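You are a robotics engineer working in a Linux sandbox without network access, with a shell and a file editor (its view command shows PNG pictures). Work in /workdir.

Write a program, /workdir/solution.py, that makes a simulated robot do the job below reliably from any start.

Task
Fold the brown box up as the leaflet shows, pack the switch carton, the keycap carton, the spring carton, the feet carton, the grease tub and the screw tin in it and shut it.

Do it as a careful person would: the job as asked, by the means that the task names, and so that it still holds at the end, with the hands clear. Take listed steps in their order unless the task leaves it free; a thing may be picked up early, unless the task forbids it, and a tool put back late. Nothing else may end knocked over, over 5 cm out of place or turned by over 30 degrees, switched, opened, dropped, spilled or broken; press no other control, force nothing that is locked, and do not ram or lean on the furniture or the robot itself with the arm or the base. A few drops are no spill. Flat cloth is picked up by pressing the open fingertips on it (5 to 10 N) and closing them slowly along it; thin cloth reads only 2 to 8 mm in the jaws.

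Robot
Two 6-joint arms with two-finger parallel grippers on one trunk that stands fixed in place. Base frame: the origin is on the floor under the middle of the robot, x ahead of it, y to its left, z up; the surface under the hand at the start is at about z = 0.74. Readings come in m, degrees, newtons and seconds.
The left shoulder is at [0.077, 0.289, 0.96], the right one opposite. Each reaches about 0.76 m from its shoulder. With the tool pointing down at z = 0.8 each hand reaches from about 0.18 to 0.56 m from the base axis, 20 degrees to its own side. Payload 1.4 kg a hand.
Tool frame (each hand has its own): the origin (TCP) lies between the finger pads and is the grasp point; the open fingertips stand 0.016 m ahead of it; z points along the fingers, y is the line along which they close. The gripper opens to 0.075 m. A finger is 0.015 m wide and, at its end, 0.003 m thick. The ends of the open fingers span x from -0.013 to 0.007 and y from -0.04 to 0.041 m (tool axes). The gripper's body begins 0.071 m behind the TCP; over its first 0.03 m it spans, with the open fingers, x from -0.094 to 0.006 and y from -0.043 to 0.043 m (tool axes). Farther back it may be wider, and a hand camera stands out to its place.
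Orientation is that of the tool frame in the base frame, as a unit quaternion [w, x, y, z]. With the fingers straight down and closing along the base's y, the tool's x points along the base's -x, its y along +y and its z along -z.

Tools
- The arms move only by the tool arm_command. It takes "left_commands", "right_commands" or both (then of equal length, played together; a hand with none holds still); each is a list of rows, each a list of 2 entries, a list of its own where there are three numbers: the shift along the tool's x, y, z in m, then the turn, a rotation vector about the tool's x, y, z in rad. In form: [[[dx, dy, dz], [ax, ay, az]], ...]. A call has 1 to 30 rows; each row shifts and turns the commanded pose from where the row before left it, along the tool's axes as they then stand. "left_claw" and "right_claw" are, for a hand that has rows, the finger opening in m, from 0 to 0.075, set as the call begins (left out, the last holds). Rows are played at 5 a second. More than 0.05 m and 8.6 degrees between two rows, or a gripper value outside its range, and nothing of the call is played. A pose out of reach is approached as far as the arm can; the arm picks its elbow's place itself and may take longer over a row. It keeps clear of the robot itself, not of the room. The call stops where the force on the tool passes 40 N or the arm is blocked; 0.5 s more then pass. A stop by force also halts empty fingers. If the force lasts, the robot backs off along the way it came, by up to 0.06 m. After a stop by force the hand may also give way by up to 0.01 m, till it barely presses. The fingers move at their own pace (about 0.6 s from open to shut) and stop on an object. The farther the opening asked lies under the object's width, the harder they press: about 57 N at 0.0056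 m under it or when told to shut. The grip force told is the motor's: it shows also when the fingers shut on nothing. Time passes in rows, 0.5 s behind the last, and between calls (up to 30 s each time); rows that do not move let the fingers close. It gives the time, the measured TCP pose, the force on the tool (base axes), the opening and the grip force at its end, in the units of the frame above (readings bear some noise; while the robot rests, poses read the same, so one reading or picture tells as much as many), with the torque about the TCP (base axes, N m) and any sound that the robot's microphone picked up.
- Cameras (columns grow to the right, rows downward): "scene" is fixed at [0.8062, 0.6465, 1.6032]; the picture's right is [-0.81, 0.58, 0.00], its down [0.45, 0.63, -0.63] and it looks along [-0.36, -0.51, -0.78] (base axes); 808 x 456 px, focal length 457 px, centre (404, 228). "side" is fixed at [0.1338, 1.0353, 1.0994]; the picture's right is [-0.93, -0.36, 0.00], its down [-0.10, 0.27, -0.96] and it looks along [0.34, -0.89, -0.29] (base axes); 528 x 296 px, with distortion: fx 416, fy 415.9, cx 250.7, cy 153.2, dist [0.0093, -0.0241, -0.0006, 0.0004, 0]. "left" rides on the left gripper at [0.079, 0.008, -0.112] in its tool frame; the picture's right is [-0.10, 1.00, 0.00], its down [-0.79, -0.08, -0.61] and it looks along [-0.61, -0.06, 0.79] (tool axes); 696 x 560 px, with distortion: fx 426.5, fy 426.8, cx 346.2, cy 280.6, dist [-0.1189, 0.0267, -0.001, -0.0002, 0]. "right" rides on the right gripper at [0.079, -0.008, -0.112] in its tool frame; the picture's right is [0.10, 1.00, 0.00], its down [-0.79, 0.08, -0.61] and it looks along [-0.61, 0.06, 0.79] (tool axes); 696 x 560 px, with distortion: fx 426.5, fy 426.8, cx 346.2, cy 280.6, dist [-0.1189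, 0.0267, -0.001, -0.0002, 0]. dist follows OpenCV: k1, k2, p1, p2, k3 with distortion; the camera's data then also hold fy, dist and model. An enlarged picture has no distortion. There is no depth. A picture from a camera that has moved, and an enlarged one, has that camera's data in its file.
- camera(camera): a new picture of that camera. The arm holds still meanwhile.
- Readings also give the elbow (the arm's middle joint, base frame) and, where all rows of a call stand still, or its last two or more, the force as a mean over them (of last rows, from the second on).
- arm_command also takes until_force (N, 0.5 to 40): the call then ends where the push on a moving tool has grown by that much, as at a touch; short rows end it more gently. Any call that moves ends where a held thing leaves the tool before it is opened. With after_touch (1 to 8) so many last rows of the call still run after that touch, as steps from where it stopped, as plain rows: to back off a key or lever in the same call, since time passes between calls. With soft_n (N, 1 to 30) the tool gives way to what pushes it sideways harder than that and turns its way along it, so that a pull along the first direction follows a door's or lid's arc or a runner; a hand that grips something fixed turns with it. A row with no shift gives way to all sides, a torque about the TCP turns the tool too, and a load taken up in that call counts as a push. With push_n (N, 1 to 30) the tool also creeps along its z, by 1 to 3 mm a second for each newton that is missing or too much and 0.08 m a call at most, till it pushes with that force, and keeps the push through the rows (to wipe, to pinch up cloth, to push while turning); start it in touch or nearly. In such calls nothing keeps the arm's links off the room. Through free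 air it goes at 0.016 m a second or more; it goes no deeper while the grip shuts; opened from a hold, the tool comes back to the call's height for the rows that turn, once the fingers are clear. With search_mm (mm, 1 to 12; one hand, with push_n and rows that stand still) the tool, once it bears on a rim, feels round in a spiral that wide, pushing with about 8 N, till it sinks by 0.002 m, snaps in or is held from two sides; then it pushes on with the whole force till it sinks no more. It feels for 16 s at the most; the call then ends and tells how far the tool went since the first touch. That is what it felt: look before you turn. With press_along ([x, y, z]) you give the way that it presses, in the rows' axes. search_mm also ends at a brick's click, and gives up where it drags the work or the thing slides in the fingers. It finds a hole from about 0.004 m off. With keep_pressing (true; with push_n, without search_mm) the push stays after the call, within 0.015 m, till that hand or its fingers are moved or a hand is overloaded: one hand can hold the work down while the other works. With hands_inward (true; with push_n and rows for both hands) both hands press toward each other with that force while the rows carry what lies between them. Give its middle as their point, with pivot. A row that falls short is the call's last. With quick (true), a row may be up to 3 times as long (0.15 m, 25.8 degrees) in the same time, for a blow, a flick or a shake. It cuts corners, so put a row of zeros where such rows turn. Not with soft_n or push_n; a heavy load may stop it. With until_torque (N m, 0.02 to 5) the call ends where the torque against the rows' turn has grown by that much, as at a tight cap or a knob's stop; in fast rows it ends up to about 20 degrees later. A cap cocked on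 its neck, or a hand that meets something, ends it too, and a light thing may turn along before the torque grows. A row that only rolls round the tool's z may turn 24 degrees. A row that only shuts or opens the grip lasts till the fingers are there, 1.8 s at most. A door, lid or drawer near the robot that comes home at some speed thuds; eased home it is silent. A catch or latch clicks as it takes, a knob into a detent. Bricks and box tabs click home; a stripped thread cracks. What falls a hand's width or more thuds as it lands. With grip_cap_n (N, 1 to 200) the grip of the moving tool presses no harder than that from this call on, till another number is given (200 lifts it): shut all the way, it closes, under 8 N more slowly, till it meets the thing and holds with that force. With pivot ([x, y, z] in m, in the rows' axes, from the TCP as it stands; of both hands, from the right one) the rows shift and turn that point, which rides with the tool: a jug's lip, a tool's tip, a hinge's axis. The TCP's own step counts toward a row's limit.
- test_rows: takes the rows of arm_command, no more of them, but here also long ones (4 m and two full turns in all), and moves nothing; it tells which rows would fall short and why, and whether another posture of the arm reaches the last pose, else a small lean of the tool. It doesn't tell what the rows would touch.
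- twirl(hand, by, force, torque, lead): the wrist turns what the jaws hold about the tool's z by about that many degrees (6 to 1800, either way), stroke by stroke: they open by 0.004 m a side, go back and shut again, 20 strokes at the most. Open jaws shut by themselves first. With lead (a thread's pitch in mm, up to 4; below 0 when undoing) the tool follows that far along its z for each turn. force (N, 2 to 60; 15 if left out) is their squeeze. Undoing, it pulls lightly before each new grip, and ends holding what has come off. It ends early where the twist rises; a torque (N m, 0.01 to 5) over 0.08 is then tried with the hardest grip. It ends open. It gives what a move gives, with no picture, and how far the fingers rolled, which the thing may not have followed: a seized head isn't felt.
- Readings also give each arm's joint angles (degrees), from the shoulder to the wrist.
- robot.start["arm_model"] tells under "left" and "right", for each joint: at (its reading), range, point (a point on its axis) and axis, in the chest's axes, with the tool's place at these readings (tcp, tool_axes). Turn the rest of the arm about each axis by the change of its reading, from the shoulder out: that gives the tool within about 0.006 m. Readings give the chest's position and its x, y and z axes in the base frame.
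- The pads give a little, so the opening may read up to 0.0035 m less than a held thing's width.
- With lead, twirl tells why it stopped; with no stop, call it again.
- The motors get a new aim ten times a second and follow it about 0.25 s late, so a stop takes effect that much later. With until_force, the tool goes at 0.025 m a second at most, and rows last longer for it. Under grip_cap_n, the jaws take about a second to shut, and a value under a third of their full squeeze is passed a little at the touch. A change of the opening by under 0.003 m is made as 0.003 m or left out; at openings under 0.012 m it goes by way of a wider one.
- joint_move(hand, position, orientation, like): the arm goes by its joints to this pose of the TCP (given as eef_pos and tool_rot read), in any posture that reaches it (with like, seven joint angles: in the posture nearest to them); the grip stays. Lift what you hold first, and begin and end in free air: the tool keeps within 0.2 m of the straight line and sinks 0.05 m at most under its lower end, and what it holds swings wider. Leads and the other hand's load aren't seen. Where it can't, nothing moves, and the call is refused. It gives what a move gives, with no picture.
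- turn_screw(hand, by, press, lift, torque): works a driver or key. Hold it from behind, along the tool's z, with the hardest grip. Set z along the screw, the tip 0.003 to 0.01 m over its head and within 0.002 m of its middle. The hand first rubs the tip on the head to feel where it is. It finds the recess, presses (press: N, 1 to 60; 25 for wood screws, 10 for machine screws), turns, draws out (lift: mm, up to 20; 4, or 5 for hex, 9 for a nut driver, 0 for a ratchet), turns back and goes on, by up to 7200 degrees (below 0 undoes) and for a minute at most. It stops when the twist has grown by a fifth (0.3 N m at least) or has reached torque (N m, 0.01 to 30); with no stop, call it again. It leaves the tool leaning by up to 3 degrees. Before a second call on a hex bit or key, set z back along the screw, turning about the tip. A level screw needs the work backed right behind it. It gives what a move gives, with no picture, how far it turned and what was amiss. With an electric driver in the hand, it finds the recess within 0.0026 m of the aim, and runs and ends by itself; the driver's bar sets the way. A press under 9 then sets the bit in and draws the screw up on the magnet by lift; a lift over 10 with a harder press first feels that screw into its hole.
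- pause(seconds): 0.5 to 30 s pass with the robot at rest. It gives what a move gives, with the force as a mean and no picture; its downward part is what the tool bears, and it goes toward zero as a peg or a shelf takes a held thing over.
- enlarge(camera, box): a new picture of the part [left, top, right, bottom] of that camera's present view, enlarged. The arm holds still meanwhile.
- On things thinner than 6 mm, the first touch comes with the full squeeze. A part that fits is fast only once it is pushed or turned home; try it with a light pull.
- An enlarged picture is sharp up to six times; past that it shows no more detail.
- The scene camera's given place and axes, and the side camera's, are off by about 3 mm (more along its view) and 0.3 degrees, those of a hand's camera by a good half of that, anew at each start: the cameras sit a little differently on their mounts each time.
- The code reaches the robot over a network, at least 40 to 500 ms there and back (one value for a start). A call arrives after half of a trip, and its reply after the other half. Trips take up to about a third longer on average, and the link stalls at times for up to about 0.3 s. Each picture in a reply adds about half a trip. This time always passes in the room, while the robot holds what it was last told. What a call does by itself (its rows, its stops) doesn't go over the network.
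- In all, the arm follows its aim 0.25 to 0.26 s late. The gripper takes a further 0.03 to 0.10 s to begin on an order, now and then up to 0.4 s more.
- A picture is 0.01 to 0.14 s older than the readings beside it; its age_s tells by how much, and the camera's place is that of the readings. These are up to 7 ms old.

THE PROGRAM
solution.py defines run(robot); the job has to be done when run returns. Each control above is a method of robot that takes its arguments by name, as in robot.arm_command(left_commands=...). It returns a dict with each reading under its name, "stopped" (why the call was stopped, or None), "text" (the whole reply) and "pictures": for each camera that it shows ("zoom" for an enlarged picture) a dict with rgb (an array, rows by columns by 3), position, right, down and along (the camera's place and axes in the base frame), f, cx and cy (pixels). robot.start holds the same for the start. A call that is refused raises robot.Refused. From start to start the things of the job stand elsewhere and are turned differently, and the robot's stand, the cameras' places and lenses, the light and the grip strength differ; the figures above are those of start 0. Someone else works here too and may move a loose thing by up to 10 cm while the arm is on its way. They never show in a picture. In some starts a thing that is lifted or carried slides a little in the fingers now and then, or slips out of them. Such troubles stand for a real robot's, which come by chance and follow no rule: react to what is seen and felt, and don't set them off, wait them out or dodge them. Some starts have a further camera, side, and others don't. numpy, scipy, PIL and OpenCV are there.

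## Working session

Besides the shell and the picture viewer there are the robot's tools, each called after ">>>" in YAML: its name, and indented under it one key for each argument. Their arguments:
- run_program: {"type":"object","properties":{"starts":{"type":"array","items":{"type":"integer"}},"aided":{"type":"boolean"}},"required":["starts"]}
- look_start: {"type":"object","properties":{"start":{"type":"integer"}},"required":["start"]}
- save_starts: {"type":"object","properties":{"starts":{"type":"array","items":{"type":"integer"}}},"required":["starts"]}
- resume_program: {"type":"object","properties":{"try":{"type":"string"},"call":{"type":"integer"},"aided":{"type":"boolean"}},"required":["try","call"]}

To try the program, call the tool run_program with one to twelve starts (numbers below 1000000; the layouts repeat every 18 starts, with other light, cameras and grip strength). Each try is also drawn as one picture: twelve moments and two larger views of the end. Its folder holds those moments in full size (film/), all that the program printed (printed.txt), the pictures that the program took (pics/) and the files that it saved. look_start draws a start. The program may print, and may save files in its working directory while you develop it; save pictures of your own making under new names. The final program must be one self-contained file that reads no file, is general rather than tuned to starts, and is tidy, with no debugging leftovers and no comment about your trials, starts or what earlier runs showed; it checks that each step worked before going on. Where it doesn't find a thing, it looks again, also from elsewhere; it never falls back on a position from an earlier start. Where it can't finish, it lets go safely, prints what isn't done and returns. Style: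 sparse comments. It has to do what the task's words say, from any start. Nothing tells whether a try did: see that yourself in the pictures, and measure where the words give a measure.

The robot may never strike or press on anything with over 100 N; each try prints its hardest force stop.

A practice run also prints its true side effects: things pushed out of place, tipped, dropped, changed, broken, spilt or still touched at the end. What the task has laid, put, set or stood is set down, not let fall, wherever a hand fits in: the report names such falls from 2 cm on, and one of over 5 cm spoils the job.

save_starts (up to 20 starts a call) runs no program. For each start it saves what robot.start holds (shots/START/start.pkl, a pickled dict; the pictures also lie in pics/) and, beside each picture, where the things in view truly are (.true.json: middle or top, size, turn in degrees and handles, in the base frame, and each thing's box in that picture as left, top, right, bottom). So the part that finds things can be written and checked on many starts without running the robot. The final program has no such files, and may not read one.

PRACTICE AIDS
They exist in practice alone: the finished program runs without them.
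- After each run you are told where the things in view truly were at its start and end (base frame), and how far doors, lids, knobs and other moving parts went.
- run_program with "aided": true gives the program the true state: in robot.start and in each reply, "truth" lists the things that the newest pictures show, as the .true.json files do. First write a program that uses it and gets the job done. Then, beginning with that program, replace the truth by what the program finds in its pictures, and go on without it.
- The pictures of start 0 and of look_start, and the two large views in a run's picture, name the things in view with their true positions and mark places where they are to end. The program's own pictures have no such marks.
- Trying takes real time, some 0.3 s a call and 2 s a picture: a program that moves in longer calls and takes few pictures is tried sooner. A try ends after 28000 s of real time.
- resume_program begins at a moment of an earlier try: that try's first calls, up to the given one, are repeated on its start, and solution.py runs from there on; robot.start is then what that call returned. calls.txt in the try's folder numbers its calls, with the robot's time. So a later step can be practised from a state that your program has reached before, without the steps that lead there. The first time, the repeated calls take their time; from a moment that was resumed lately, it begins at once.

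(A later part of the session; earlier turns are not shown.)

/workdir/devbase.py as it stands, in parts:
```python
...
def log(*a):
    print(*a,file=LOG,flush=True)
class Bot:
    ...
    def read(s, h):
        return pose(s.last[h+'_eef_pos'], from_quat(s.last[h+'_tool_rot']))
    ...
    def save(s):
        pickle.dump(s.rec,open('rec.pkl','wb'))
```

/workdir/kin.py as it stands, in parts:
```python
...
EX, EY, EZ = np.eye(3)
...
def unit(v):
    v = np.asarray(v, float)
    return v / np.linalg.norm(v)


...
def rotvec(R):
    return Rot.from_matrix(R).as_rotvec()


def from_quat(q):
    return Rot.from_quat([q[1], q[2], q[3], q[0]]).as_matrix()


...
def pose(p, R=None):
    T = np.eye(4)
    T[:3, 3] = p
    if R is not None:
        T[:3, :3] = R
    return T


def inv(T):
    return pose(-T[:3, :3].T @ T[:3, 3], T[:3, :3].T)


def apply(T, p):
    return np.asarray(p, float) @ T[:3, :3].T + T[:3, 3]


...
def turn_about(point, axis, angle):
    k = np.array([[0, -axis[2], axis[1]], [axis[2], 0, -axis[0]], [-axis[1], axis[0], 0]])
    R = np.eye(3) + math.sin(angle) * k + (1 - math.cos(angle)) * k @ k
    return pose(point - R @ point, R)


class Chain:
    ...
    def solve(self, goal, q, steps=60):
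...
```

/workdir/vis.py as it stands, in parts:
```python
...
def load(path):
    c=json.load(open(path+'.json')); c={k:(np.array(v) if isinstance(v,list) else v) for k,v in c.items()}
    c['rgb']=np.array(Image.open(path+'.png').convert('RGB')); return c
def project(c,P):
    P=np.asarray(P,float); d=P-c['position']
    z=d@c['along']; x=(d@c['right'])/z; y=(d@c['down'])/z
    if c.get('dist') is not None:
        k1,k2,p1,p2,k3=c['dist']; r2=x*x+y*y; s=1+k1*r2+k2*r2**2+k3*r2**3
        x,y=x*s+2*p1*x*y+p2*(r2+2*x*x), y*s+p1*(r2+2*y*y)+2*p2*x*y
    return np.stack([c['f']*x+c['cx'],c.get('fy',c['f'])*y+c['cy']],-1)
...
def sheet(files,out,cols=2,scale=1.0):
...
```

>>> run_program:
  starts: [4,13]
  aided: true

```text
start 4: the program ran to its end; ended at 154 s after 116 calls; force stops 0; side effects: none; picture: runs/004_start4/film.png
truly, at the start (base frame, m): brown box middle [0.457, 0.197, 0.741], turned -11.0 degrees; switch carton middle [0.389, -0.084, 0.762], turned -93.0 degrees; brown box inside top [0.457, 0.199, 0.743], turned -11.0 degrees; keycap carton middle [0.479, -0.169, 0.763], turned -93.0 degrees; spring carton middle [0.579, -0.095, 0.761], turned -93.0 degrees; feet carton middle [0.384, -0.164, 0.761], turned -93.0 degrees; grease tub middle [0.484, -0.089, 0.762], turned -93.0 degrees; screw tin middle [0.574, -0.175, 0.761], turned -93.0 degrees; brown box left front ear middle [0.311, 0.115, 0.741], turned to -0.0 degrees (shut 90.0, open 0.0); brown box left side middle [0.331, 0.221, 0.741], turned to 0.0 degrees (shut 90.0, open 0.0); brown box front wall middle [0.437, 0.091, 0.741], turned to -0.0 degrees (shut 90.0, open 0.0); brown box wall top middle [0.431, 0.061, 0.741], turned to -0.0 degrees (shut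 90.0, open 0.0); brown box inner wall middle [0.426, 0.032, 0.741], turned to -0.0 degrees (shut 90.0, open 0.0); brown box left back ear middle [0.351, 0.326, 0.741], turned to 0.0 degrees (shut 90.0, open 0.0); brown box back wall middle [0.477, 0.303, 0.741], turned to -0.0 degrees (shut 90.0, open 0.0); brown box right front ear middle [0.563, 0.068, 0.741], turned to -0.0 degrees (shut 90.0, open 0.0)
truly, at the end (base frame, m): brown box middle [0.457, 0.197, 0.741], turned -11.0 degrees; switch carton middle [0.389, -0.084, 0.762], turned -93.0 degrees; brown box inside top [0.457, 0.199, 0.743], turned -11.0 degrees; keycap carton middle [0.479, -0.169, 0.763], turned -93.0 degrees; spring carton middle [0.579, -0.095, 0.761], turned -93.0 degrees; feet carton middle [0.384, -0.164, 0.761], turned -93.0 degrees; grease tub middle [0.484, -0.089, 0.762], turned -93.0 degrees; screw tin middle [0.574, -0.175, 0.761], turned -93.0 degrees; brown box front wall middle [0.437, 0.091, 0.741], turned to -0.0 degrees (shut 90.0, open 0.0); brown box wall top middle [0.431, 0.061, 0.741], turned to -0.0 degrees (shut 90.0, open 0.0); brown box inner wall middle [0.426, 0.032, 0.741], turned to -0.0 degrees (shut 90.0, open 0.0); brown box right front ear middle [0.563, 0.068, 0.741], turned to -0.0 degrees (shut 90.0, open 0.0); brown box right side middle [0.583, 0.173, 0.741], turned to 0.0 degrees (shut 90.0, open 0.0); brown box left front ear middle [0.311, 0.115, 0.741], turned to -0.0 degrees (shut 90.0, open 0.0); brown box left side middle [0.331, 0.221, 0.741], turned to 0.0 degrees (shut 90.0, open 0.0); brown box back wall middle [0.477, 0.303, 0.741], turned to -0.0 degrees (shut 90.0, open 0.0)
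truly, parts that move: brown box left front ear turns from 90 (shut) to 0 (open) degrees: -0 at the start, -0 to -0 on the way, -0 at the end; brown box left side turns from 90 (shut) to 0 (open) degrees: 0 at the start, 0 to 0 on the way, 0 at the end; brown box front wall turns from 90 (shut) to 0 (open) degrees: -0 at the start, -0 to -0 on the way, -0 at the end; brown box wall top turns from 90 (shut) to 0 (open) degrees: -0 at the start, -0 to -0 on the way, -0 at the end; brown box inner wall turns from 90 (shut) to 0 (open) degrees: -0 at the start, -0 to -0 on the way, -0 at the end; brown box left back ear turns from 90 (shut) to 0 (open) degrees: 0 at the start, 0 to 0 on the way, 0 at the end; brown box back wall turns from 90 (shut) to 0 (open) degrees: -0 at the start, -0 to -0 on the way, -0 at the end; brown box right front ear turns from 90 (shut) to 0 (open) degrees: -0 at the start, -0 to -0 on the way, -0 at the end

start 13: the program ran to its end; ended at 147 s after 116 calls; force stops 0; side effects: none; picture: runs/004_start13/film.png
truly, at the start (base frame, m): brown box middle [0.488, 0.189, 0.741], turned 4.0 degrees; switch carton middle [0.353, -0.103, 0.762], turned -83.0 degrees; brown box inside top [0.488, 0.191, 0.743], turned 4.0 degrees; keycap carton middle [0.457, -0.171, 0.763], turned -83.0 degrees; spring carton middle [0.541, -0.08, 0.761], turned -83.0 degrees; feet carton middle [0.363, -0.182, 0.761], turned -83.0 degrees; grease tub middle [0.447, -0.091, 0.762], turned -83.0 degrees; screw tin middle [0.551, -0.159, 0.761], turned -83.0 degrees; brown box left side middle [0.36, 0.18, 0.741], turned to 0.0 degrees (shut 90.0, open 0.0); brown box left front ear middle [0.368, 0.073, 0.741], turned to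 -0.0 degrees (shut 90.0, open 0.0); brown box left back ear middle [0.353, 0.288, 0.741], turned to 0.0 degrees (shut 90.0, open 0.0); brown box front wall middle [0.495, 0.081, 0.741], turned to -0.0 degrees (shut 90.0, open 0.0); brown box wall top middle [0.498, 0.051, 0.741], turned to -0.0 degrees (shut 90.0, open 0.0); brown box inner wall middle [0.5, 0.022, 0.741], turned to -0.0 degrees (shut 90.0, open 0.0); brown box back wall middle [0.481, 0.297, 0.741], turned to -0.0 degrees (shut 90.0, open 0.0); brown box left lid wing middle [0.356, 0.395, 0.741], turned to 0.0 degrees (shut 90.0, open 0.0)
truly, at the end (base frame, m): brown box middle [0.488, 0.189, 0.741], turned 4.0 degrees; switch carton middle [0.353, -0.103, 0.762], turned -83.0 degrees; brown box inside top [0.488, 0.191, 0.743], turned 4.0 degrees; keycap carton middle [0.457, -0.171, 0.763], turned -83.0 degrees; spring carton middle [0.541, -0.08, 0.761], turned -83.0 degrees; feet carton middle [0.363, -0.182, 0.761], turned -83.0 degrees; grease tub middle [0.447, -0.091, 0.762], turned -83.0 degrees; screw tin middle [0.551, -0.159, 0.761], turned -83.0 degrees; brown box front wall middle [0.495, 0.081, 0.741], turned to -0.0 degrees (shut 90.0, open 0.0); brown box wall top middle [0.498, 0.051, 0.741], turned to -0.0 degrees (shut 90.0, open 0.0); brown box inner wall middle [0.5, 0.022, 0.741], turned to -0.0 degrees (shut 90.0, open 0.0); brown box left side middle [0.36, 0.18, 0.741], turned to 0.0 degrees (shut 90.0, open 0.0); brown box left front ear middle [0.368, 0.073, 0.741], turned to -0.0 degrees (shut 90.0, open 0.0); brown box right side middle [0.616, 0.198, 0.741], turned to 0.0 degrees (shut 90.0, open 0.0); brown box right front ear middle [0.623, 0.091, 0.741],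 turned to -0.0 degrees (shut 90.0, open 0.0); brown box back wall middle [0.481, 0.297, 0.741], turned to -0.0 degrees (shut 90.0, open 0.0)
truly, parts that move: brown box left side turns from 90 (shut) to 0 (open) degrees: 0 at the start, 0 to 0 on the way, 0 at the end; brown box left front ear turns from 90 (shut) to 0 (open) degrees: -0 at the start, -0 to -0 on the way, -0 at the end; brown box left back ear turns from 90 (shut) to 0 (open) degrees: 0 at the start, 0 to 0 on the way, 0 at the end; brown box front wall turns from 90 (shut) to 0 (open) degrees: -0 at the start, -0 to -0 on the way, -0 at the end; brown box wall top turns from 90 (shut) to 0 (open) degrees: -0 at the start, -0 to -0 on the way, -0 at the end; brown box inner wall turns from 90 (shut) to 0 (open) degrees: -0 at the start, -0 to -0 on the way, -0 at the end; brown box back wall turns from 90 (shut) to 0 (open) degrees: -0 at the start, -0 to -0 on the way, -0 at the end; brown box left lid wing turns from 90 (shut) to 0 (open) degrees: 0 at the start, 0 to 0 on the way, 0 at the end
```

```bash
cd /workdir; ls runs/004_start4 ; grep -n "jump\|refused" runs/004_start4/log.txt | cut -c1-250; python3 - <<'E'
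from vis import *
import pickle
from kin import *
rec=pickle.load(open('runs/004_start4/rec.pkl','rb'))
zs=[r for r in rec if r['kind']=='zoom']
fs=[]
for i,r in enumerate(zs):
    c=r['pic']; T=pose(r['reply']['left_eef_pos'],from_quat(r['reply']['left_tool_rot']))
    v=T[:3,:3].T@unit(T[:3,3]-c['position']); print(v)
    # resample on tool plane through TCP
    res=0.0005
    A,Z=np.meshgrid(np.arange(-0.13,0.11,res),np.arange(-0.2,0.04,res))
    P=np.stack([A,0*A+(-0.04*np.sign(v[1]) if r['reply']['left_opening']>0.03 else 0),Z],-1) if abs(v[1])>0.7 else np.stack([0*A,A,Z],-1)
    uv=project(c,apply(T,P)).astype(np.float32)-.5
    im=cv2.remap(c['rgb'],uv[...,0],uv[...,1],cv2.INTER_CUBIC); im=((im/255.)**0.6*255).astype(np.uint8)
    I=Image.fromarray(im);D=ImageDraw.Draw(I)
    for a in range(-120,110,20):
        u=(a/1000+0.13)/res
        D.text((u-8,470),str(a),fill='red')
        for z in range(-180,40,20):
            w=(z/1000+0.2)/res; D.ellipse([u-1,w-1,u+1,w+1],fill='red'); D.text((0,w-5),str(z),fill='red')
    I.save(f'pics/g{i}.png'); fs.append(f'pics/g{i}.png')
sheet(fs,'pics/a.png',3)
E
```

```text
calls.txt
film
film.png
log.txt
pics
printed.txt
rec.pkl
solution.py
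26:refused it found no way there; nothing moved
27:jump left err mm [ 2.7  0.2 -2.4] deg [-0.3  0.4 -0.3] None [9.0, 14.6, 0.0, 158.3, -82.2, 143.7, -46.7] [0.7, 0.0, -0.8] 75.1
30:refused it found no way there; nothing moved
31:jump left err mm [ 1.5 -0.7  0.1] deg [ 0.2  0.2 -0. ] None [-0.9, 6.5, 0.0, 169.1, -85.6, 134.0, 42.4] [0.0, -1.0, 1.5] 78.7
34:jump left err mm [ 1.1 -0.7  0.3] deg [ 0.2  0.2 -0.2] None [-0.9, 6.5, 0.0, 169.2, -85.8, 133.9, 42.4] [0.2, -0.4, 0.8] 81.6
37:jump left err mm [-1.1 -0.7 -1.4] deg [0.3 0.2 0.3] None [-27.7, 10.8, 0.0, 99.9, 69.3, 90.3, -27.4] [-1.4, -0.9, -1.5] 86.2
[ 0.0019 -1.      0.0073]
[ 1.     -0.0069  0.0018]
[ 1.     -0.0069  0.0017]
```

View /workdir/pics/a.png

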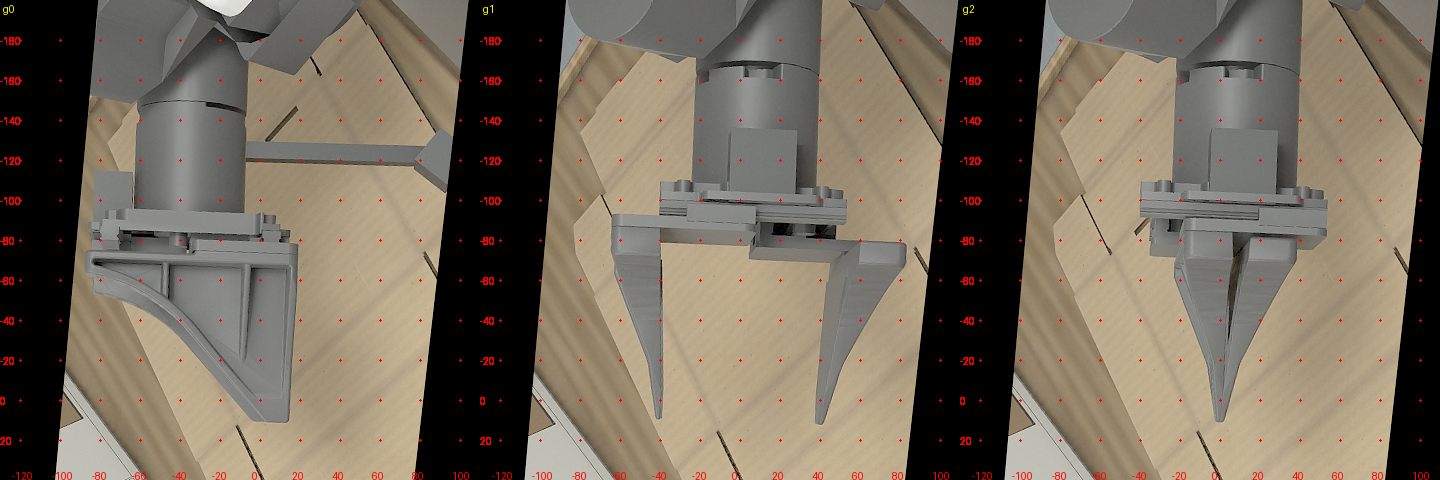

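```bash
cd /workdir; cat > see.py <<'E'


# ---------------------------------------------------------------- the box

TABLE = 0.74
CARD = 0.003


def _blank():
    """Panels as name: (parent, hinge point, hinge axis, outline); flat, in mm.

    x runs from the near side to the far side, y from the front wall to the lid."""
    def mirrored(half):
        return half + [(-x, y) for x, y in reversed(half)]

    panels = {
        "base": (None, (0, 0), (1, 0), mirrored([(101.5, -81.5), (101.5, 81.5)])),
        "front": ("base", (0, -81.5), (-1, 0), mirrored([(102.5, -134.5), (102.5, -81.5)])),
        "rim": ("front", (0, -134.5), (-1, 0), mirrored([(98.7, -141.5), (98.7, -134.5)])),
        "inner": ("rim", (0, -141.5), (-1, 0), mirrored([(96, -192.7), (98.7, -141.5)])),
        "back": ("base", (0, 81.5), (1, 0), mirrored([(101.5, 81.5), (101.5, 134.5)])),
        "lid": ("back", (0, 134.5), (1, 0), mirrored([(97, 134.5), (97, 285)])),
        "tuck": ("lid", (0, 285), (1, 0), mirrored([(92, 285), (81, 331)])),
    }
    for name, s in (("near", -1), ("far", 1)):
        def side(points):
            return [(s * x, y) for x, y in points][::s]

        ear = [(104.5, 78), (153, 78), (153, 119), (143, 138), (104.5, 138)]
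        panels[name] = ("base", (s * 101.5, 0), (0, -s), side([(101.5, -78), (154.5, -78), (154.5, 78), (101.5, 78)]))
        panels[name + " front ear"] = (name, (0, -78), (-1, 0), side([(x, -y) for x, y in reversed(ear)]))
        panels[name + " back ear"] = (name, (0, 78), (1, 0), side(ear))
        panels[name + " wing"] = ("lid", (s * 97, 0), (0, -s), side(
            [(97, 141), (107, 143), (115, 149), (129, 167), (142.3, 191.5), (142.3, 263), (97, 281)]))
    return {name: (parent, np.r_[point, 0] / 1000, np.r_[axis, 0.0], np.c_[outline, np.zeros(len(outline))] / 1000)
            for name, (parent, point, axis, outline) in panels.items()}


PANELS = _blank()
NAMES = list(PANELS)
SLOTS = [np.array([(s * 0.0375, -0.0736, 0), (s * 0.074, -0.0736, 0), (s * 0.074, -0.078, 0), (s * 0.0375, -0.078, 0)])[::s]
         for s in (1, -1)]
PLACE = ("x", "y", "yaw", "z", "roll", "pitch")


class Box(dict):
    """Where the base lies (m, degrees) and how far each crease is folded (degrees)."""

    def __init__(self, *args, **values):
        super().__init__({key: 0.0 for key in PLACE + tuple(NAMES[1:])})
        self.update(*args, **values)

    def but(self, *args, **values):
        other = Box(self)
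        other.update(*args, **values)
        return other

    @property
    def frame(self):
        R = Rot.from_euler("ZYX", [self["yaw"], self["pitch"], self["roll"]], degrees=True).as_matrix()
        return pose([self["x"], self["y"], TABLE + CARD / 2 + self["z"]], R)

    def panels(self):
        out = {"base": self.frame}
        for name in NAMES[1:]:
            parent, point, axis, _ = PANELS[name]
            out[name] = out[parent] @ turn_about(point, axis, math.radians(self[name]))
        return out


def _free_edges(step=0.006):
    """Samples of the cut edges: panel index, point, direction (the card lies to its left)."""
    index, points, directions = [], [], []
    loops = [(i, PANELS[name][3]) for i, name in enumerate(NAMES)] + [(0, slot) for slot in SLOTS]
    for k, (i, loop) in enumerate(loops):
        for a, b in zip(loop, np.roll(loop, -1, 0)):
            length = np.linalg.norm(b - a)
            d = (b - a) / length
            n = int(length / step)
            for p in a + np.outer((np.arange(n) + 0.5) / max(n, 1), b - a):
                beyond = p + 0.0005 * np.cross(d, EZ)
                if k < len(NAMES) and any(_within(PANELS[m][3], beyond[None])[0] for m in NAMES):
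                    continue
                index.append(i), points.append(p), directions.append(d)
    return np.array(index), np.array(points), np.array(directions)


def _within(outline, points, margin=0.0):
    edge = np.roll(outline, -1, 0) - outline
    normal = np.c_[-edge[:, 1], edge[:, 0]] / np.linalg.norm(edge, axis=1)[:, None]
    return (points[:, :2] @ normal.T - (outline[:, :2] * normal).sum(1) > margin).all(1)


EDGE_PANEL, EDGE_POINT, EDGE_ALONG = _free_edges()


# ---------------------------------------------------------------- pictures

class View:
    """A picture with its camera; T is the camera's frame (right, down, along)."""

    def __init__(self, picture, T=None):
        self.rgb = picture["rgb"]
        axes = np.column_stack([picture[k] for k in ("right", "down", "along")])
        self.told = pose(picture["position"], Rot.from_matrix(axes).as_matrix())
        self.T = self.told if T is None else T
        self.f = np.array([picture["f"], picture.get("fy", picture["f"])])
        self.centre = np.array([picture["cx"], picture["cy"]]) - 0.5
        self.dist = picture.get("dist")
        self.size = np.array(self.rgb.shape[1::-1])
        self.light = cv2.GaussianBlur(np.log(self.rgb.astype(np.float32) + 12), (0, 0), 0.7)
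        self.hidden = np.zeros(self.rgb.shape[:2], np.uint8)

    def pixels(self, points, T=None):
        T = self.T if T is None else T
        d = (np.asarray(points, float) - T[:3, 3]) @ T[:3, :3]
        z = np.maximum(d[..., 2], 1e-3)
        x, y = d[..., 0] / z, d[..., 1] / z
        if self.dist is not None:
            k1, k2, p1, p2, k3 = self.dist
            r2 = np.minimum(x * x + y * y, 2.0)
            s = 1 + r2 * (k1 + r2 * (k2 + r2 * k3))
            x, y = x * s + 2 * p1 * x * y + p2 * (r2 + 2 * x * x), y * s + p1 * (r2 + 2 * y * y) + 2 * p2 * x * y
        return np.stack([x, y], -1) * self.f + self.centre

    def sample(self, image, uv):
        uv = np.asarray(uv, np.float32)
        grid = uv.reshape(len(uv), -1, 2)
        out = cv2.remap(image, grid, None, cv2.INTER_LINEAR, borderMode=cv2.BORDER_REPLICATE)
        return out.reshape(uv.shape[:-1] + image.shape[2:])

    def shows(self, uv, margin=3):
        inside = ((uv > margin) & (uv < self.size - 1 - margin)).all(-1)
        ij = np.clip(np.nan_to_num(uv), 0, self.size - 1).astype(int)
        return inside & (self.hidden[ij[..., 1], ij[..., 0]] == 0)

    def hide(self, solids):
        for corners in solids:
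            depth = (corners - self.T[:3, 3]) @ self.T[:3, 2]
            if depth.min() > 0.015:
                uv = np.clip(self.pixels(corners), -3000, 3000).astype(np.int32)
                cv2.fillConvexPoly(self.hidden, cv2.convexHull(uv), 1)


def block(x, y, z):
    return np.array([(a, b, c) for a in x for b in y for c in z], float)


def hand_solids(opening, grow=0.0):
    """Convex parts of a hand, in its tool frame."""
    g, half = grow, opening / 2
    parts = [block((-0.094 - g, 0.008 + g), (-0.048 - g, 0.048 + g), (-0.1, -0.064 + g)),
             block((-0.076 - g, -0.012 + g), (-0.032 - g, 0.032 + g), (-0.21, -0.1))]
    for s in (-1, 1):
        tip, waist, root = (block((x - g, 0.007 + g), (s * (half - g), s * (half + thick + g)), (z,)) for x, thick, z in (
            (-0.009, 0.003, 0.016 + g), (-0.032, 0.008, -0.012), (-0.072, 0.026, -0.052)))
        heel = block((-0.094 - g, 0.007 + g), (s * (half - g), s * (half + 0.03 + g)), (-0.05, -0.075))
        parts += [np.r_[tip, waist], np.r_[waist, root], heel]
    return parts


# ---------------------------------------------------------------- fitting the box to pictures

def edge_points(box):
    """The cut edges' middle line, direction and face normal in the room."""
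    frames = np.array([T for T in map(box.panels().get, NAMES)])[EDGE_PANEL]
    R = frames[:, :3, :3]
    return (np.einsum("nij,nj->ni", R, EDGE_POINT) + frames[:, :3, 3],
            np.einsum("nij,nj->ni", R, EDGE_ALONG), R[:, :, 2])


def unblocked(box, eye, points, own):
    """Whether no other panel stands between the eye and each point."""
    clear = np.ones(len(points), bool)
    frames = box.panels()
    for i, name in enumerate(NAMES):
        T = inv(frames[name])
        e, p = apply(T, eye), apply(T, points)
        with np.errstate(divide="ignore", invalid="ignore"):
            t = (e[2] - np.sign(e[2]) * CARD / 2) / (e[2] - p[:, 2])
        behind = (t > 0) & (t < 1) & (np.abs(p[:, 2] - np.sign(e[2]) * CARD / 2) > 0.0008) & (own != i)
        clear &= ~(behind & _within(PANELS[name][3], e + np.nan_to_num(t)[:, None] * (p - e), -0.0015))
    return clear


def seen_edges(view, box, T, panels=None):
    """The edges of the faces turned to the camera: index, side of the card, pixel, normal out of the face."""
    points, along, normal = edge_points(box)
    ray = T[:3, 3] - points
    facing = (ray * normal).sum(1) / np.linalg.norm(ray, axis=1)
    side = np.sign(facing)
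    points = points + normal * side[:, None] * CARD / 2
    uv = view.pixels(points, T)
    tangent = view.pixels(points + 0.001 * along, T) - uv
    length = np.linalg.norm(tangent, axis=1)
    out = np.c_[-tangent[:, 1], tangent[:, 0]] * (side / np.maximum(length, 1e-6))[:, None]
    depth = -ray @ T[:3, 2]
    ok = (np.abs(facing) > 0.12) & (depth > 0.03) & (length * depth > 0.00025 * view.f[0]) & view.shows(uv)
    if panels is not None:
        ok &= np.isin(EDGE_PANEL, [NAMES.index(name) for name in panels])
    ok[ok] = unblocked(box, T[:3, 3], points[ok], EDGE_PANEL[ok])
    return np.flatnonzero(ok), side[ok], uv[ok], out[ok]


def profiles(view, uv, out, reach):
    """Step in log brightness across each edge, at offsets -reach..reach pixels along its normal."""
    steps = np.arange(-reach - 1, reach + 1.01, 0.5)
    tangent = np.c_[-out[:, 1], out[:, 0]]
    grid = uv[:, None, None] + steps[None, :, None, None] * out[:, None, None] \
        + np.array([-2.0, 0, 2.0])[None, None, :, None] * tangent[:, None, None]
    light = view.sample(view.light, grid).mean(2)
    return steps[2:-2], light[:, :-4] - light[:, 4:]


def nudge(T, d, about):
    """T moved by d[:3] and turned by the rotation vector d[3:] round a point."""
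    R = Rot.from_rotvec(d[3:]).as_matrix()
    return pose(about + d[:3] - R @ about, R) @ T


def fit(views, box, free, loose, reaches=(8, 4, 2.5, 2), panels=None):
    """Fits the box's values named in free (name: spread) and the cameras to the edges.

    loose gives for each view None or (spread in m, spread in degrees, the point it turns about).
    Returns the box, the share of edges found for each panel and the edges' count; sets the views' T."""
    keys = list(free)
    movers = [i for i, spread in enumerate(loose) if spread is not None]
    scale = np.r_[[free[k] for k in keys],
                  [v for i in movers for v in [loose[i][0]] * 3 + [math.radians(loose[i][1])] * 3]]
    starts = [view.T for view in views]

    def unpack(x):
        v = x * scale
        cameras = list(starts)
        for n, i in enumerate(movers):
            cameras[i] = nudge(starts[i], v[len(keys) + 6 * n:][:6], loose[i][2])
        return box.but({k: box[k] + d for k, d in zip(keys, v)}), cameras

    x = np.zeros(len(scale))
    for reach in reaches:
        now, cameras = unpack(x)
        matches = []
        for view, T in zip(views, cameras):
            index, side, uv, out = seen_edges(view, now, T, panels)
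            if len(index) == 0:
                matches.append((index, side, uv, out, np.zeros(0)))
                continue
            offsets, step = profiles(view, uv, out, reach)
            strength = np.maximum(step.mean(2), -0.6 * step.mean(2))
            best = (np.minimum(strength, 0.25 + 0.2 * strength) * np.exp(-0.5 * (offsets / reach) ** 2)).argmax(1)
            best = np.clip(best, 1, len(offsets) - 2)
            a, b, c = (strength[np.arange(len(best)), best + k] for k in (-1, 0, 1))
            shift = offsets[best] + 0.5 * np.clip((a - c) / np.minimum(2 * (a - 2 * b + c), -1e-6), -1, 1)
            weight = np.clip((b - 0.02) / 0.08, 0, 1) * (b >= 0.97 * np.maximum(a, c))
            matches.append((index, side, uv + shift[:, None] * out, out, weight))

        def misses(x):
            now, cameras = unpack(x)
            points, _, normal = edge_points(now)
            return np.concatenate([
                ((view.pixels(points[index] + normal[index] * side[:, None] * CARD / 2, T) - uv) * out).sum(1)
                for view, T, (index, side, uv, out, _) in zip(views, cameras, matches)])

        weights = np.concatenate([m[4] for m in matches])
        miss = misses(x)
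        J = np.column_stack([(misses(x + 1e-3 * e) - miss) / 1e-3 for e in np.eye(len(x))])
        dx = np.zeros(len(x))
        for width in np.geomspace(reach, max(0.25 * reach, 0.6), 6):
            w = weights / (1 + ((miss + J @ dx) / width) ** 2) ** 2 / (2 + width) ** 2
            dx = -np.linalg.solve(J.T @ (w[:, None] * J) + np.eye(len(x)), J.T @ (w * miss) + x)
        x = x + dx
    now, cameras = unpack(x)
    for view, T in zip(views, cameras):
        view.T = T
    found = (np.abs(misses(x)) < 1.2) * weights
    owner = np.concatenate([EDGE_PANEL[m[0]] for m in matches])
    return now, {name: (float(found[owner == i].sum()), int((owner == i).sum())) for i, name in enumerate(NAMES)}


def share(report, names=NAMES):
    return sum(report[n][0] for n in names) / max(1, sum(report[n][1] for n in names))


def edge_maps(view, blur):
    """For 12 directions, how sharply the picture darkens that way."""
    grey = view.light.mean(2)
    gx, gy = (cv2.Sobel(grey, cv2.CV_32F, *d) / 4 for d in ((1, 0), (0, 1)))
    size = np.hypot(gx, gy) + 1e-6
    strong = np.clip((size - 0.03) / 0.12, 0, 1) * (view.hidden == 0)
    maps = []
    for a in np.radians(np.arange(0, 360, 30)):
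        m = strong * np.clip(-(gx * math.cos(a) + gy * math.sin(a)) / size, 0, 1) ** 6
        k = 2 * int(blur) + 1
        maps.append(cv2.GaussianBlur(cv2.dilate(m.astype(np.float32), np.ones((k, k))), (0, 0), 0.5 + blur / 2))
    return np.array(maps)


def map_score(view, maps, uv, out):
    """Sum of the edge maps at pixels uv (..., n, 2) whose outward normals are out."""
    way = np.round(np.arctan2(out[..., 1], out[..., 0]) / math.radians(30)).astype(int) % 12
    ij = np.round(uv).astype(int)
    inside = ((ij >= 0) & (ij < view.size)).all(-1)
    ij = np.clip(ij, 0, view.size - 1)
    return (maps[way, ij[..., 1], ij[..., 0]] * inside).sum(-1)


def seek_camera(view, box, pixels=60, degrees=6):
    """Turns the camera to where the box's edges best meet the picture's."""
    index, side, uv, out = seen_edges(view, box, view.T)
    if len(index) < 10:
        return
    points = edge_points(box)[0][index]
    maps = edge_maps(view, 3)
    step = 4 / view.f[0]
    pans = np.arange(-(pixels // 4), pixels // 4 + 1) * step
    best = (-1, None)
    for roll in np.radians(np.arange(-degrees, degrees + 0.1, 1.5)):
        def turned(a, b):
            return view.T @ pose([0, 0, 0], Rot.from_rotvec([a, b, roll]).as_matrix())
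        base = view.pixels(points, turned(0, 0))
        da, db = ((view.pixels(points, turned(*d)) - base) / 0.02 for d in ((0.02, 0), (0, 0.02)))
        score = map_score(view, maps, base + pans[:, None, None, None] * da + pans[None, :, None, None] * db, out)
        i, j = np.unravel_index(score.argmax(), score.shape)
        if score[i, j] > best[0]:
            best = (score[i, j], turned(pans[i], pans[j]))
    view.T = best[1]
E
cat > devvis.py <<'E'
from PIL import Image, ImageDraw
def overlay(view,box,scale=1,name=None):
    im=cv2.resize(view.rgb,None,fx=scale,fy=scale,interpolation=cv2.INTER_CUBIC)
    idx,side,uv,out=seen_edges(view,box,view.T)
    for p in (uv+0.5)*scale-0.5: cv2.circle(im,(int(round(p[0]*16)),int(round(p[1]*16))),14,(0,255,255),-1,cv2.LINE_AA,4)
    h=cv2.resize(view.hidden,None,fx=scale,fy=scale,interpolation=cv2.INTER_NEAREST)
    cs,_=cv2.findContours(h,cv2.RETR_LIST,cv2.CHAIN_APPROX_SIMPLE); cv2.drawContours(im,cs,-1,(255,0,0),1)
    if name: Image.fromarray(im).save(name)
    return im
def tile(ims,out,cols=3,scale=1.0,labels=None):
    w=int(max(i.shape[1] for i in ims)*scale); h=int(max(i.shape[0] for i in ims)*scale)
    M=Image.new('RGB',(w*cols,h*((len(ims)+cols-1)//cols)))
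    for j,i in enumerate(ims):
        I=Image.fromarray(i).resize((int(i.shape[1]*scale),int(i.shape[0]*scale)),Image.LANCZOS)
        ImageDraw.Draw(I).text((3,3),str(labels[j] if labels else j),fill='yellow')
        M.paste(I,((j%cols)*w,(j//cols)*h))
    M.save(out)
def true_box(things):
    th={t['name']:t for t in things}
    b=th['brown box']; box=Box(x=b['centre'][0],y=b['centre'][1],yaw=b['yaw'])
    M={'left side':'near','right side':'far','left front ear':'near front ear','left back ear':'near back ear','right front ear':'far front ear','right back ear':'far back ear','front wall':'front','wall top':'rim','inner wall':'inner','back wall':'back','lid':'lid','left lid wing':'near wing','right lid wing':'far wing'}
    got={}
    for n,t in th.items():
        if 'now' in t:
            k=M.get(n[10:],'tuck'); box[k]=t['now']; got[k]=t
    def res(v):
        P=box.but(x=v[0],y=v[1],yaw=v[2]).panels()
        r=[np.array(b['centre'][:2])-v[:2],[(b['yaw']-v[2])*0.001]]
        for k,t in got.items():
            if k in('near','far','front','back'): 
                r.append(apply(P[k],PANELS[k][1])[:2]-t['pivot'][:2]); r.append((np.array(t['axis'])[:2]-(P[k][:3,:3]@PANELS[k][2])[:2])*0.1)
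            elif k in ('rim','inner') and 'front' in got and 'rim' in got: r.append(apply(P[k],PANELS[k][1])[:2]-t['pivot'][:2])
        return np.concatenate(r)
    v=least_squares(res,[box['x'],box['y'],box['yaw']],x_scale=[.001,.001,1]).x
    box.update(x=v[0],y=v[1],yaw=v[2]); box.known=list(got)
    return box
E
cat > t1.py <<'E'
import pickle,sys
for f in ('kin','see','devvis'): exec(open(f+'.py').read())
out=[]
for run in sys.argv[1:]:
  rec=pickle.load(open(f'runs/{run}/rec.pkl','rb'))
  box=true_box(rec[0]['reply']['truth']); print(box['x'],box['y'],box['yaw'],len(EDGE_PANEL))
  ims=[]
  for r in rec:
    if r['kind']!='cam': continue
    h=r['hand']; v=View(r['pic']); T=pose(r['reply'][h+'_eef_pos'],from_quat(r['reply'][h+'_tool_rot']))
    v.hide([apply(T,s) for s in hand_solids(r['reply'][h+'_opening'],0.003)])
    t=time.time()
    seek_camera(v,box); t1=time.time()-t
    _,rep=fit([v],box,{},[(0.015,3,T[:3,3]-0.05*EZ)],reaches=(12,8,5,3,2,2))
    Tt=v.T@inv(v.told)@T
    E=inv(T)@Tt
    print(h,'%.2f'%share(rep),sum(x[1] for x in rep.values()),'dp',(1000*(Tt[:3,3]-T[:3,3])).round(1),'tool dp',(1000*E[:3,3]).round(1),'rot tool',np.degrees(rotvec(E[:3,:3])).round(1),np.array(r['reply'][h+'_joint angles'])[[0,1,3,4,5,6]].round().astype(int),'%.2f %.2f'%(t1,time.time()-t))
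    ims.append(overlay(v,box)); out.append(dict(run=run,h=h,T=T,Tt=Tt,share=share(rep),n=sum(x[1] for x in rep.values()),q=np.radians(r['reply'][h+'_joint angles'])[[0,1,3,4,5,6]],mount=inv(T)@v.told))
tile(ims[1:4]+ims[27:30],'pics/a.png',3,0.8)
pickle.dump(out,open('cal.pkl','wb'))
E
python3 t1.py 004_start4 | cut -c1-170
```

```text
0.4569011511314654 0.1971162453481718 -10.570155938117452 369
left 0.86 239 dp [-2.3 -6.1 -1.3] tool dp [ 2.3 -6.1  1.4] rot tool [ 1.5 -2.5 -2.1] [30 15 84 82 90 30] 0.20 0.24
left 0.86 194 dp [ 1.3 -4.3  1.5] tool dp [ 2.4 -4.  -0.8] rot tool [ 2.3 -1.4 -1.7] [ 12  22 101  48  84  62] 0.15 0.18
left 0.76 155 dp [-0.5 -5.1 -1.7] tool dp [-0.1 -5.1  1.8] rot tool [ 0.4 -2.8 -2.4] [ 16  24 102  53  90   8] 0.12 0.16
left 0.85 121 dp [-0.9 -1.7  3.1] tool dp [ 2.6 -0.9 -2.4] rot tool [ 3.  -0.6 -0.9] [  4  24 114  21  70  78] 0.11 0.14
left 0.87 75 dp [ 0.8  0.2 -0.8] tool dp [-0.6 -0.6  0.8] rot tool [ 3.  -0.7 -1.3] [-4 52 61 65 80 68] 0.10 0.13
left 0.85 93 dp [ 0.6  0.5 -1.9] tool dp [-1.   0.5  1.8] rot tool [ 1.5 -2.3 -1.5] [-2 56 59 67 77 28] 0.10 0.13
left 0.73 144 dp [-0.9  0.1 -0. ] tool dp [ 0.2  0.9 -0.1] rot tool [ 2.3 -0.9 -0.5] [  3  34 118  25  49  75] 0.12 0.14
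left 0.82 112 dp [ 3.5 -2.5 -1.6] tool dp [ 0.  -4.4  1.1] rot tool [ 2.6 -1.1 -2.9] [12 36 89 57 99 65] 0.10 0.13
left 0.83 103 dp [-3.7 -1.2  2.4] tool dp [-1.5 -2.6 -3.5] rot tool [-2.5 -0.6 -2.3] [ 10  22 120  20  94 -88] 0.10 0.12
left 0.73 86 dp [-3.4 -3.  -1.8] tool dp [-3.7 -3.2  0.3] rot tool [-1.4 -1.7 -2.7] [ 35  40  87  51 108 -62] 0.09 0.12
left 0.78 142 dp [ 0.6 -3.9 -0.9] tool dp [ 0.2 -3.9  1.3] rot tool [ 0.7 -2.5 -1.8] [ 4 34 90 52 85 16] 0.11 0.13
left 0.86 106 dp [-0.7 -3.7 -3.1] tool dp [ 2.7 -2.5  3.2] rot tool [ 2.7 -1.8 -2.1] [22 51 54 73 89 57] 0.10 0.13
left 0.83 72 dp [ 0.3 -2.8 -0.3] tool dp [ 1.8 -1.9  1. ] rot tool [ 2.2 -2.2 -1.8] [ 4 48 80 49 77 54] 0.09 0.11
left 0.47 75 dp [-2.2 -4.1 -4.5] tool dp [-4.3 -4.8  0.5] rot tool [ 3.6 -1.9 -2.7] [ 46  30 130   2 132 -43] 0.09 0.11
left 0.94 95 dp [-7.1 -2.   2.5] tool dp [-1.6 -4.6 -6. ] rot tool [-2.8 -0.9 -3.1] [ 20  28 105  23 111 -82] 0.09 0.12
left 0.60 80 dp [ 2.6 -3.9 -4.8] tool dp [-4.4  0.2  5.1] rot tool [ 1.   1.5 -1.8] [  6  28 111  39  87 -52] 0.09 0.11
left 0.83 171 dp [ 1.1 -4.1  1.6] tool dp [ 2.7 -3.3 -1.6] rot tool [ 2.8 -0.5 -2.7] [ 24  23 105  43  98  84] 0.11 0.14
left 0.86 81 dp [-3.  -0.4  4.1] tool dp [ 3.5  1.1 -3.5] rot tool [ 2.3  0.1 -0.6] [10 45 84 33 57 82] 0.09 0.11
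left 0.86 80 dp [-0.1 -4.6 -1.6] tool dp [ 0.2 -4.4  2.2] rot tool [ 0.6 -2.5 -2. ] [14 41 81 51 84 14] 0.09 0.12
left 0.89 97 dp [-2.5 -4.9 -1.2] tool dp [ 0.4 -5.5  0.9] rot tool [-0.3 -2.8 -2.5] [18 46 78 47 92 -6] 0.09 0.12
left 0.91 73 dp [-0.2  1.7 -3.7] tool dp [-3.4  1.4  1.7] rot tool [ 1.6 -0.7  0. ] [-14  63  52  76  51  52] 0.10 0.12
left 0.80 87 dp [-2.7 -5.9 -2.4] tool dp [ 0.7 -6.6  2. ] rot tool [ 0.4 -2.6 -2.2] [25 52 69 51 93  3] 0.09 0.12
left 0.83 118 dp [-0.2 -4.1  4.2] tool dp [ 2.7 -4.8 -2.2] rot tool [ 2.5 -1.3 -1.2] [ 15  16 128   8  75  60] 0.10 0.13
left 0.87 93 dp [ 1.9 -0.2  5.9] tool dp [ 1.6 -3.5 -4.8] rot tool [ 2.8  0.6 -1.6] [  6  16 137   8  82 103] 0.10 0.12
left 0.76 51 dp [ 1.2 -0.3  1.2] tool dp [ 0.6 -1.1 -1.1] rot tool [ 3.5  0.2 -1.8] [-2 42 88 47 86 96] 0.08 0.11
right 0.82 77 dp [-0.4 -0.3 -0.3] tool dp [ 0.4 -0.3  0.4] rot tool [0.7 1.3 3.1] [ 10   4 107  69  90  10] 0.08 0.11
right 0.78 273 dp [-1.  -5.8 -7. ] tool dp [4.6 7.6 2.2] rot tool [-2.3  0.7  3.6] [ 33  55  56  41  66 -99] 0.14 0.18
right 0.83 125 dp [  5.2  -6.6 -12.9] tool dp [ 3.2 13.6  6.4] rot tool [-2.4  0.3  1.8] [  59   52   97  -25  102 -105] 0.10 0.13
right 0.92 140 dp [-1.4 -5.5 -7.7] tool dp [6.4 5.9 4.1] rot tool [-1.4  1.8  2.1] [ 45  71  37  38  98 -58] 0.11 0.13
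right 0.75 173 dp [-1.4 -5.6 -7.8] tool dp [5.7 6.5 4.4] rot tool [-1.7  1.8  2.6] [ 45  42  91  20  85 -71] 0.12 0.15
right 0.88 158 dp [  1.2  -8.7 -10.3] tool dp [ 5.7 10.8  5.9] rot tool [-2.1  1.1  2.5] [ 54  42  87  19  95 -89] 0.12 0.14
right 0.90 134 dp [-1.6 -4.7 -6.7] tool dp [5.7 4.6 3.9] rot tool [-1.2  2.   2.2] [ 47  59  46  48  95 -52] 0.11 0.14
right 0.80 153 dp [  0.5  -3.5 -13. ] tool dp [-1.2 11.5  6.9] rot tool [-2.   0.4  1.7] [  47   39  107  -16   99 -104] 0.11 0.14
right 0.88 89 dp [  2.2  -7.8 -10.7] tool dp [ 4.6 11.1  5.9] rot tool [-2.1  1.2  1.8] [ 50  72  45  20 101 -96] 0.09 0.12
right 0.85 267 dp [ 2.2 -4.9 -6.3] tool dp [ 1.6 -7.2  3.9] rot tool [1.8 1.6 2.7] [46 37 86 31 81 26] 0.15 0.18
right 0.88 125 dp [ 5.4 -7.6 -6.5] tool dp [ -2.7 -10.5   3.3] rot tool [2.2 0.9 3.1] [47 51 77 21 82 41] 0.11 0.14
right 0.79 136 dp [  4.2  -5.9 -10.8] tool dp [ -6.3 -10.    5.4] rot tool [ 2.8 -1.4  2.5] [57 63 48 24 86 85] 0.11 0.13
right 0.80 109 dp [ 0.6 -4.3 -9.7] tool dp [-2.7 -9.   4.9] rot tool [ 2.7 -1.4  2.5] [55 75 25 38 86 86] 0.10 0.13
right 0.98 83 dp [  3.3  -4.3 -11.8] tool dp [-5.1 -9.5  7.2] rot tool [ 2.7 -1.2  2.5] [54 66 58 11 90 90] 0.10 0.12
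right 0.78 76 dp [ 1.2 -4.6 -8.8] tool dp [-7.3 -5.5  4.3] rot tool [ 2.  -2.4  3.4] [ 49  66  59  20  74 107] 0.09 0.11
right 0.82 168 dp [ 2.2 -4.7 -6.5] tool dp [ 0.9 -6.9  4.6] rot tool [1.8 1.4 2.8] [45 49 70 37 82 29] 0.12 0.15
right 0.78 143 dp [  1.7  -8.9 -10.3] tool dp [8.2 8.  7.6] rot tool [-1.5  2.1  2. ] [ 60  64  43  48 104 -66] 0.11 0.13
right 0.86 148 dp [ -1.   -6.5 -10.1] tool dp [ 1.3 10.5  5.9] rot tool [-2.3  0.9  1.8] [ 52  59  54  33 102 -94] 0.11 0.14
right 0.89 126 dp [  0.3  -4.8 -11.2] tool dp [ 3.6 11.   4.1] rot tool [-2.7  0.8  2.5] [ 47  58  72  -1  85 -92] 0.10 0.13
right 0.88 120 dp [ -0.1  -5.2 -12.5] tool dp [ 3.6 12.1  4.9] rot tool [-2.6  0.6  2.6] [ 46  56  80  -6  85 -92] 0.10 0.13
right 0.83 104 dp [ 0.7 -7.7 -9.1] tool dp [ 3.7 11.   2.7] rot tool [-3.   0.9  2. ] [ 56  54  88  -9 102 -94] 0.09 0.12
right 0.86 207 dp [ -0.1  -5.  -11.4] tool dp [ 2.9 11.2  4.7] rot tool [-2.5  0.5  2.9] [ 44  37  99  -1  79 -98] 0.12 0.16
right 0.94 170 dp [ 2.  -3.1 -7. ] tool dp [-2.3 -6.2  4.3] rot tool [2.1 0.4 3.2] [35 48 76 29 67 49] 0.12 0.15
right 0.85 200 dp [ 2.6 -8.1 -9.9] tool dp [5.9 9.9 6.1] rot tool [-2.2  1.   2.3] [ 57  26 113   6  99 -88] 0.12 0.15
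right 0.89 133 dp [ 1.7 -3.  -7. ] tool dp [-3.5 -5.9  3.8] rot tool [ 2.1 -0.2  3.3] [32 59 64 28 62 62] 0.10 0.13
```

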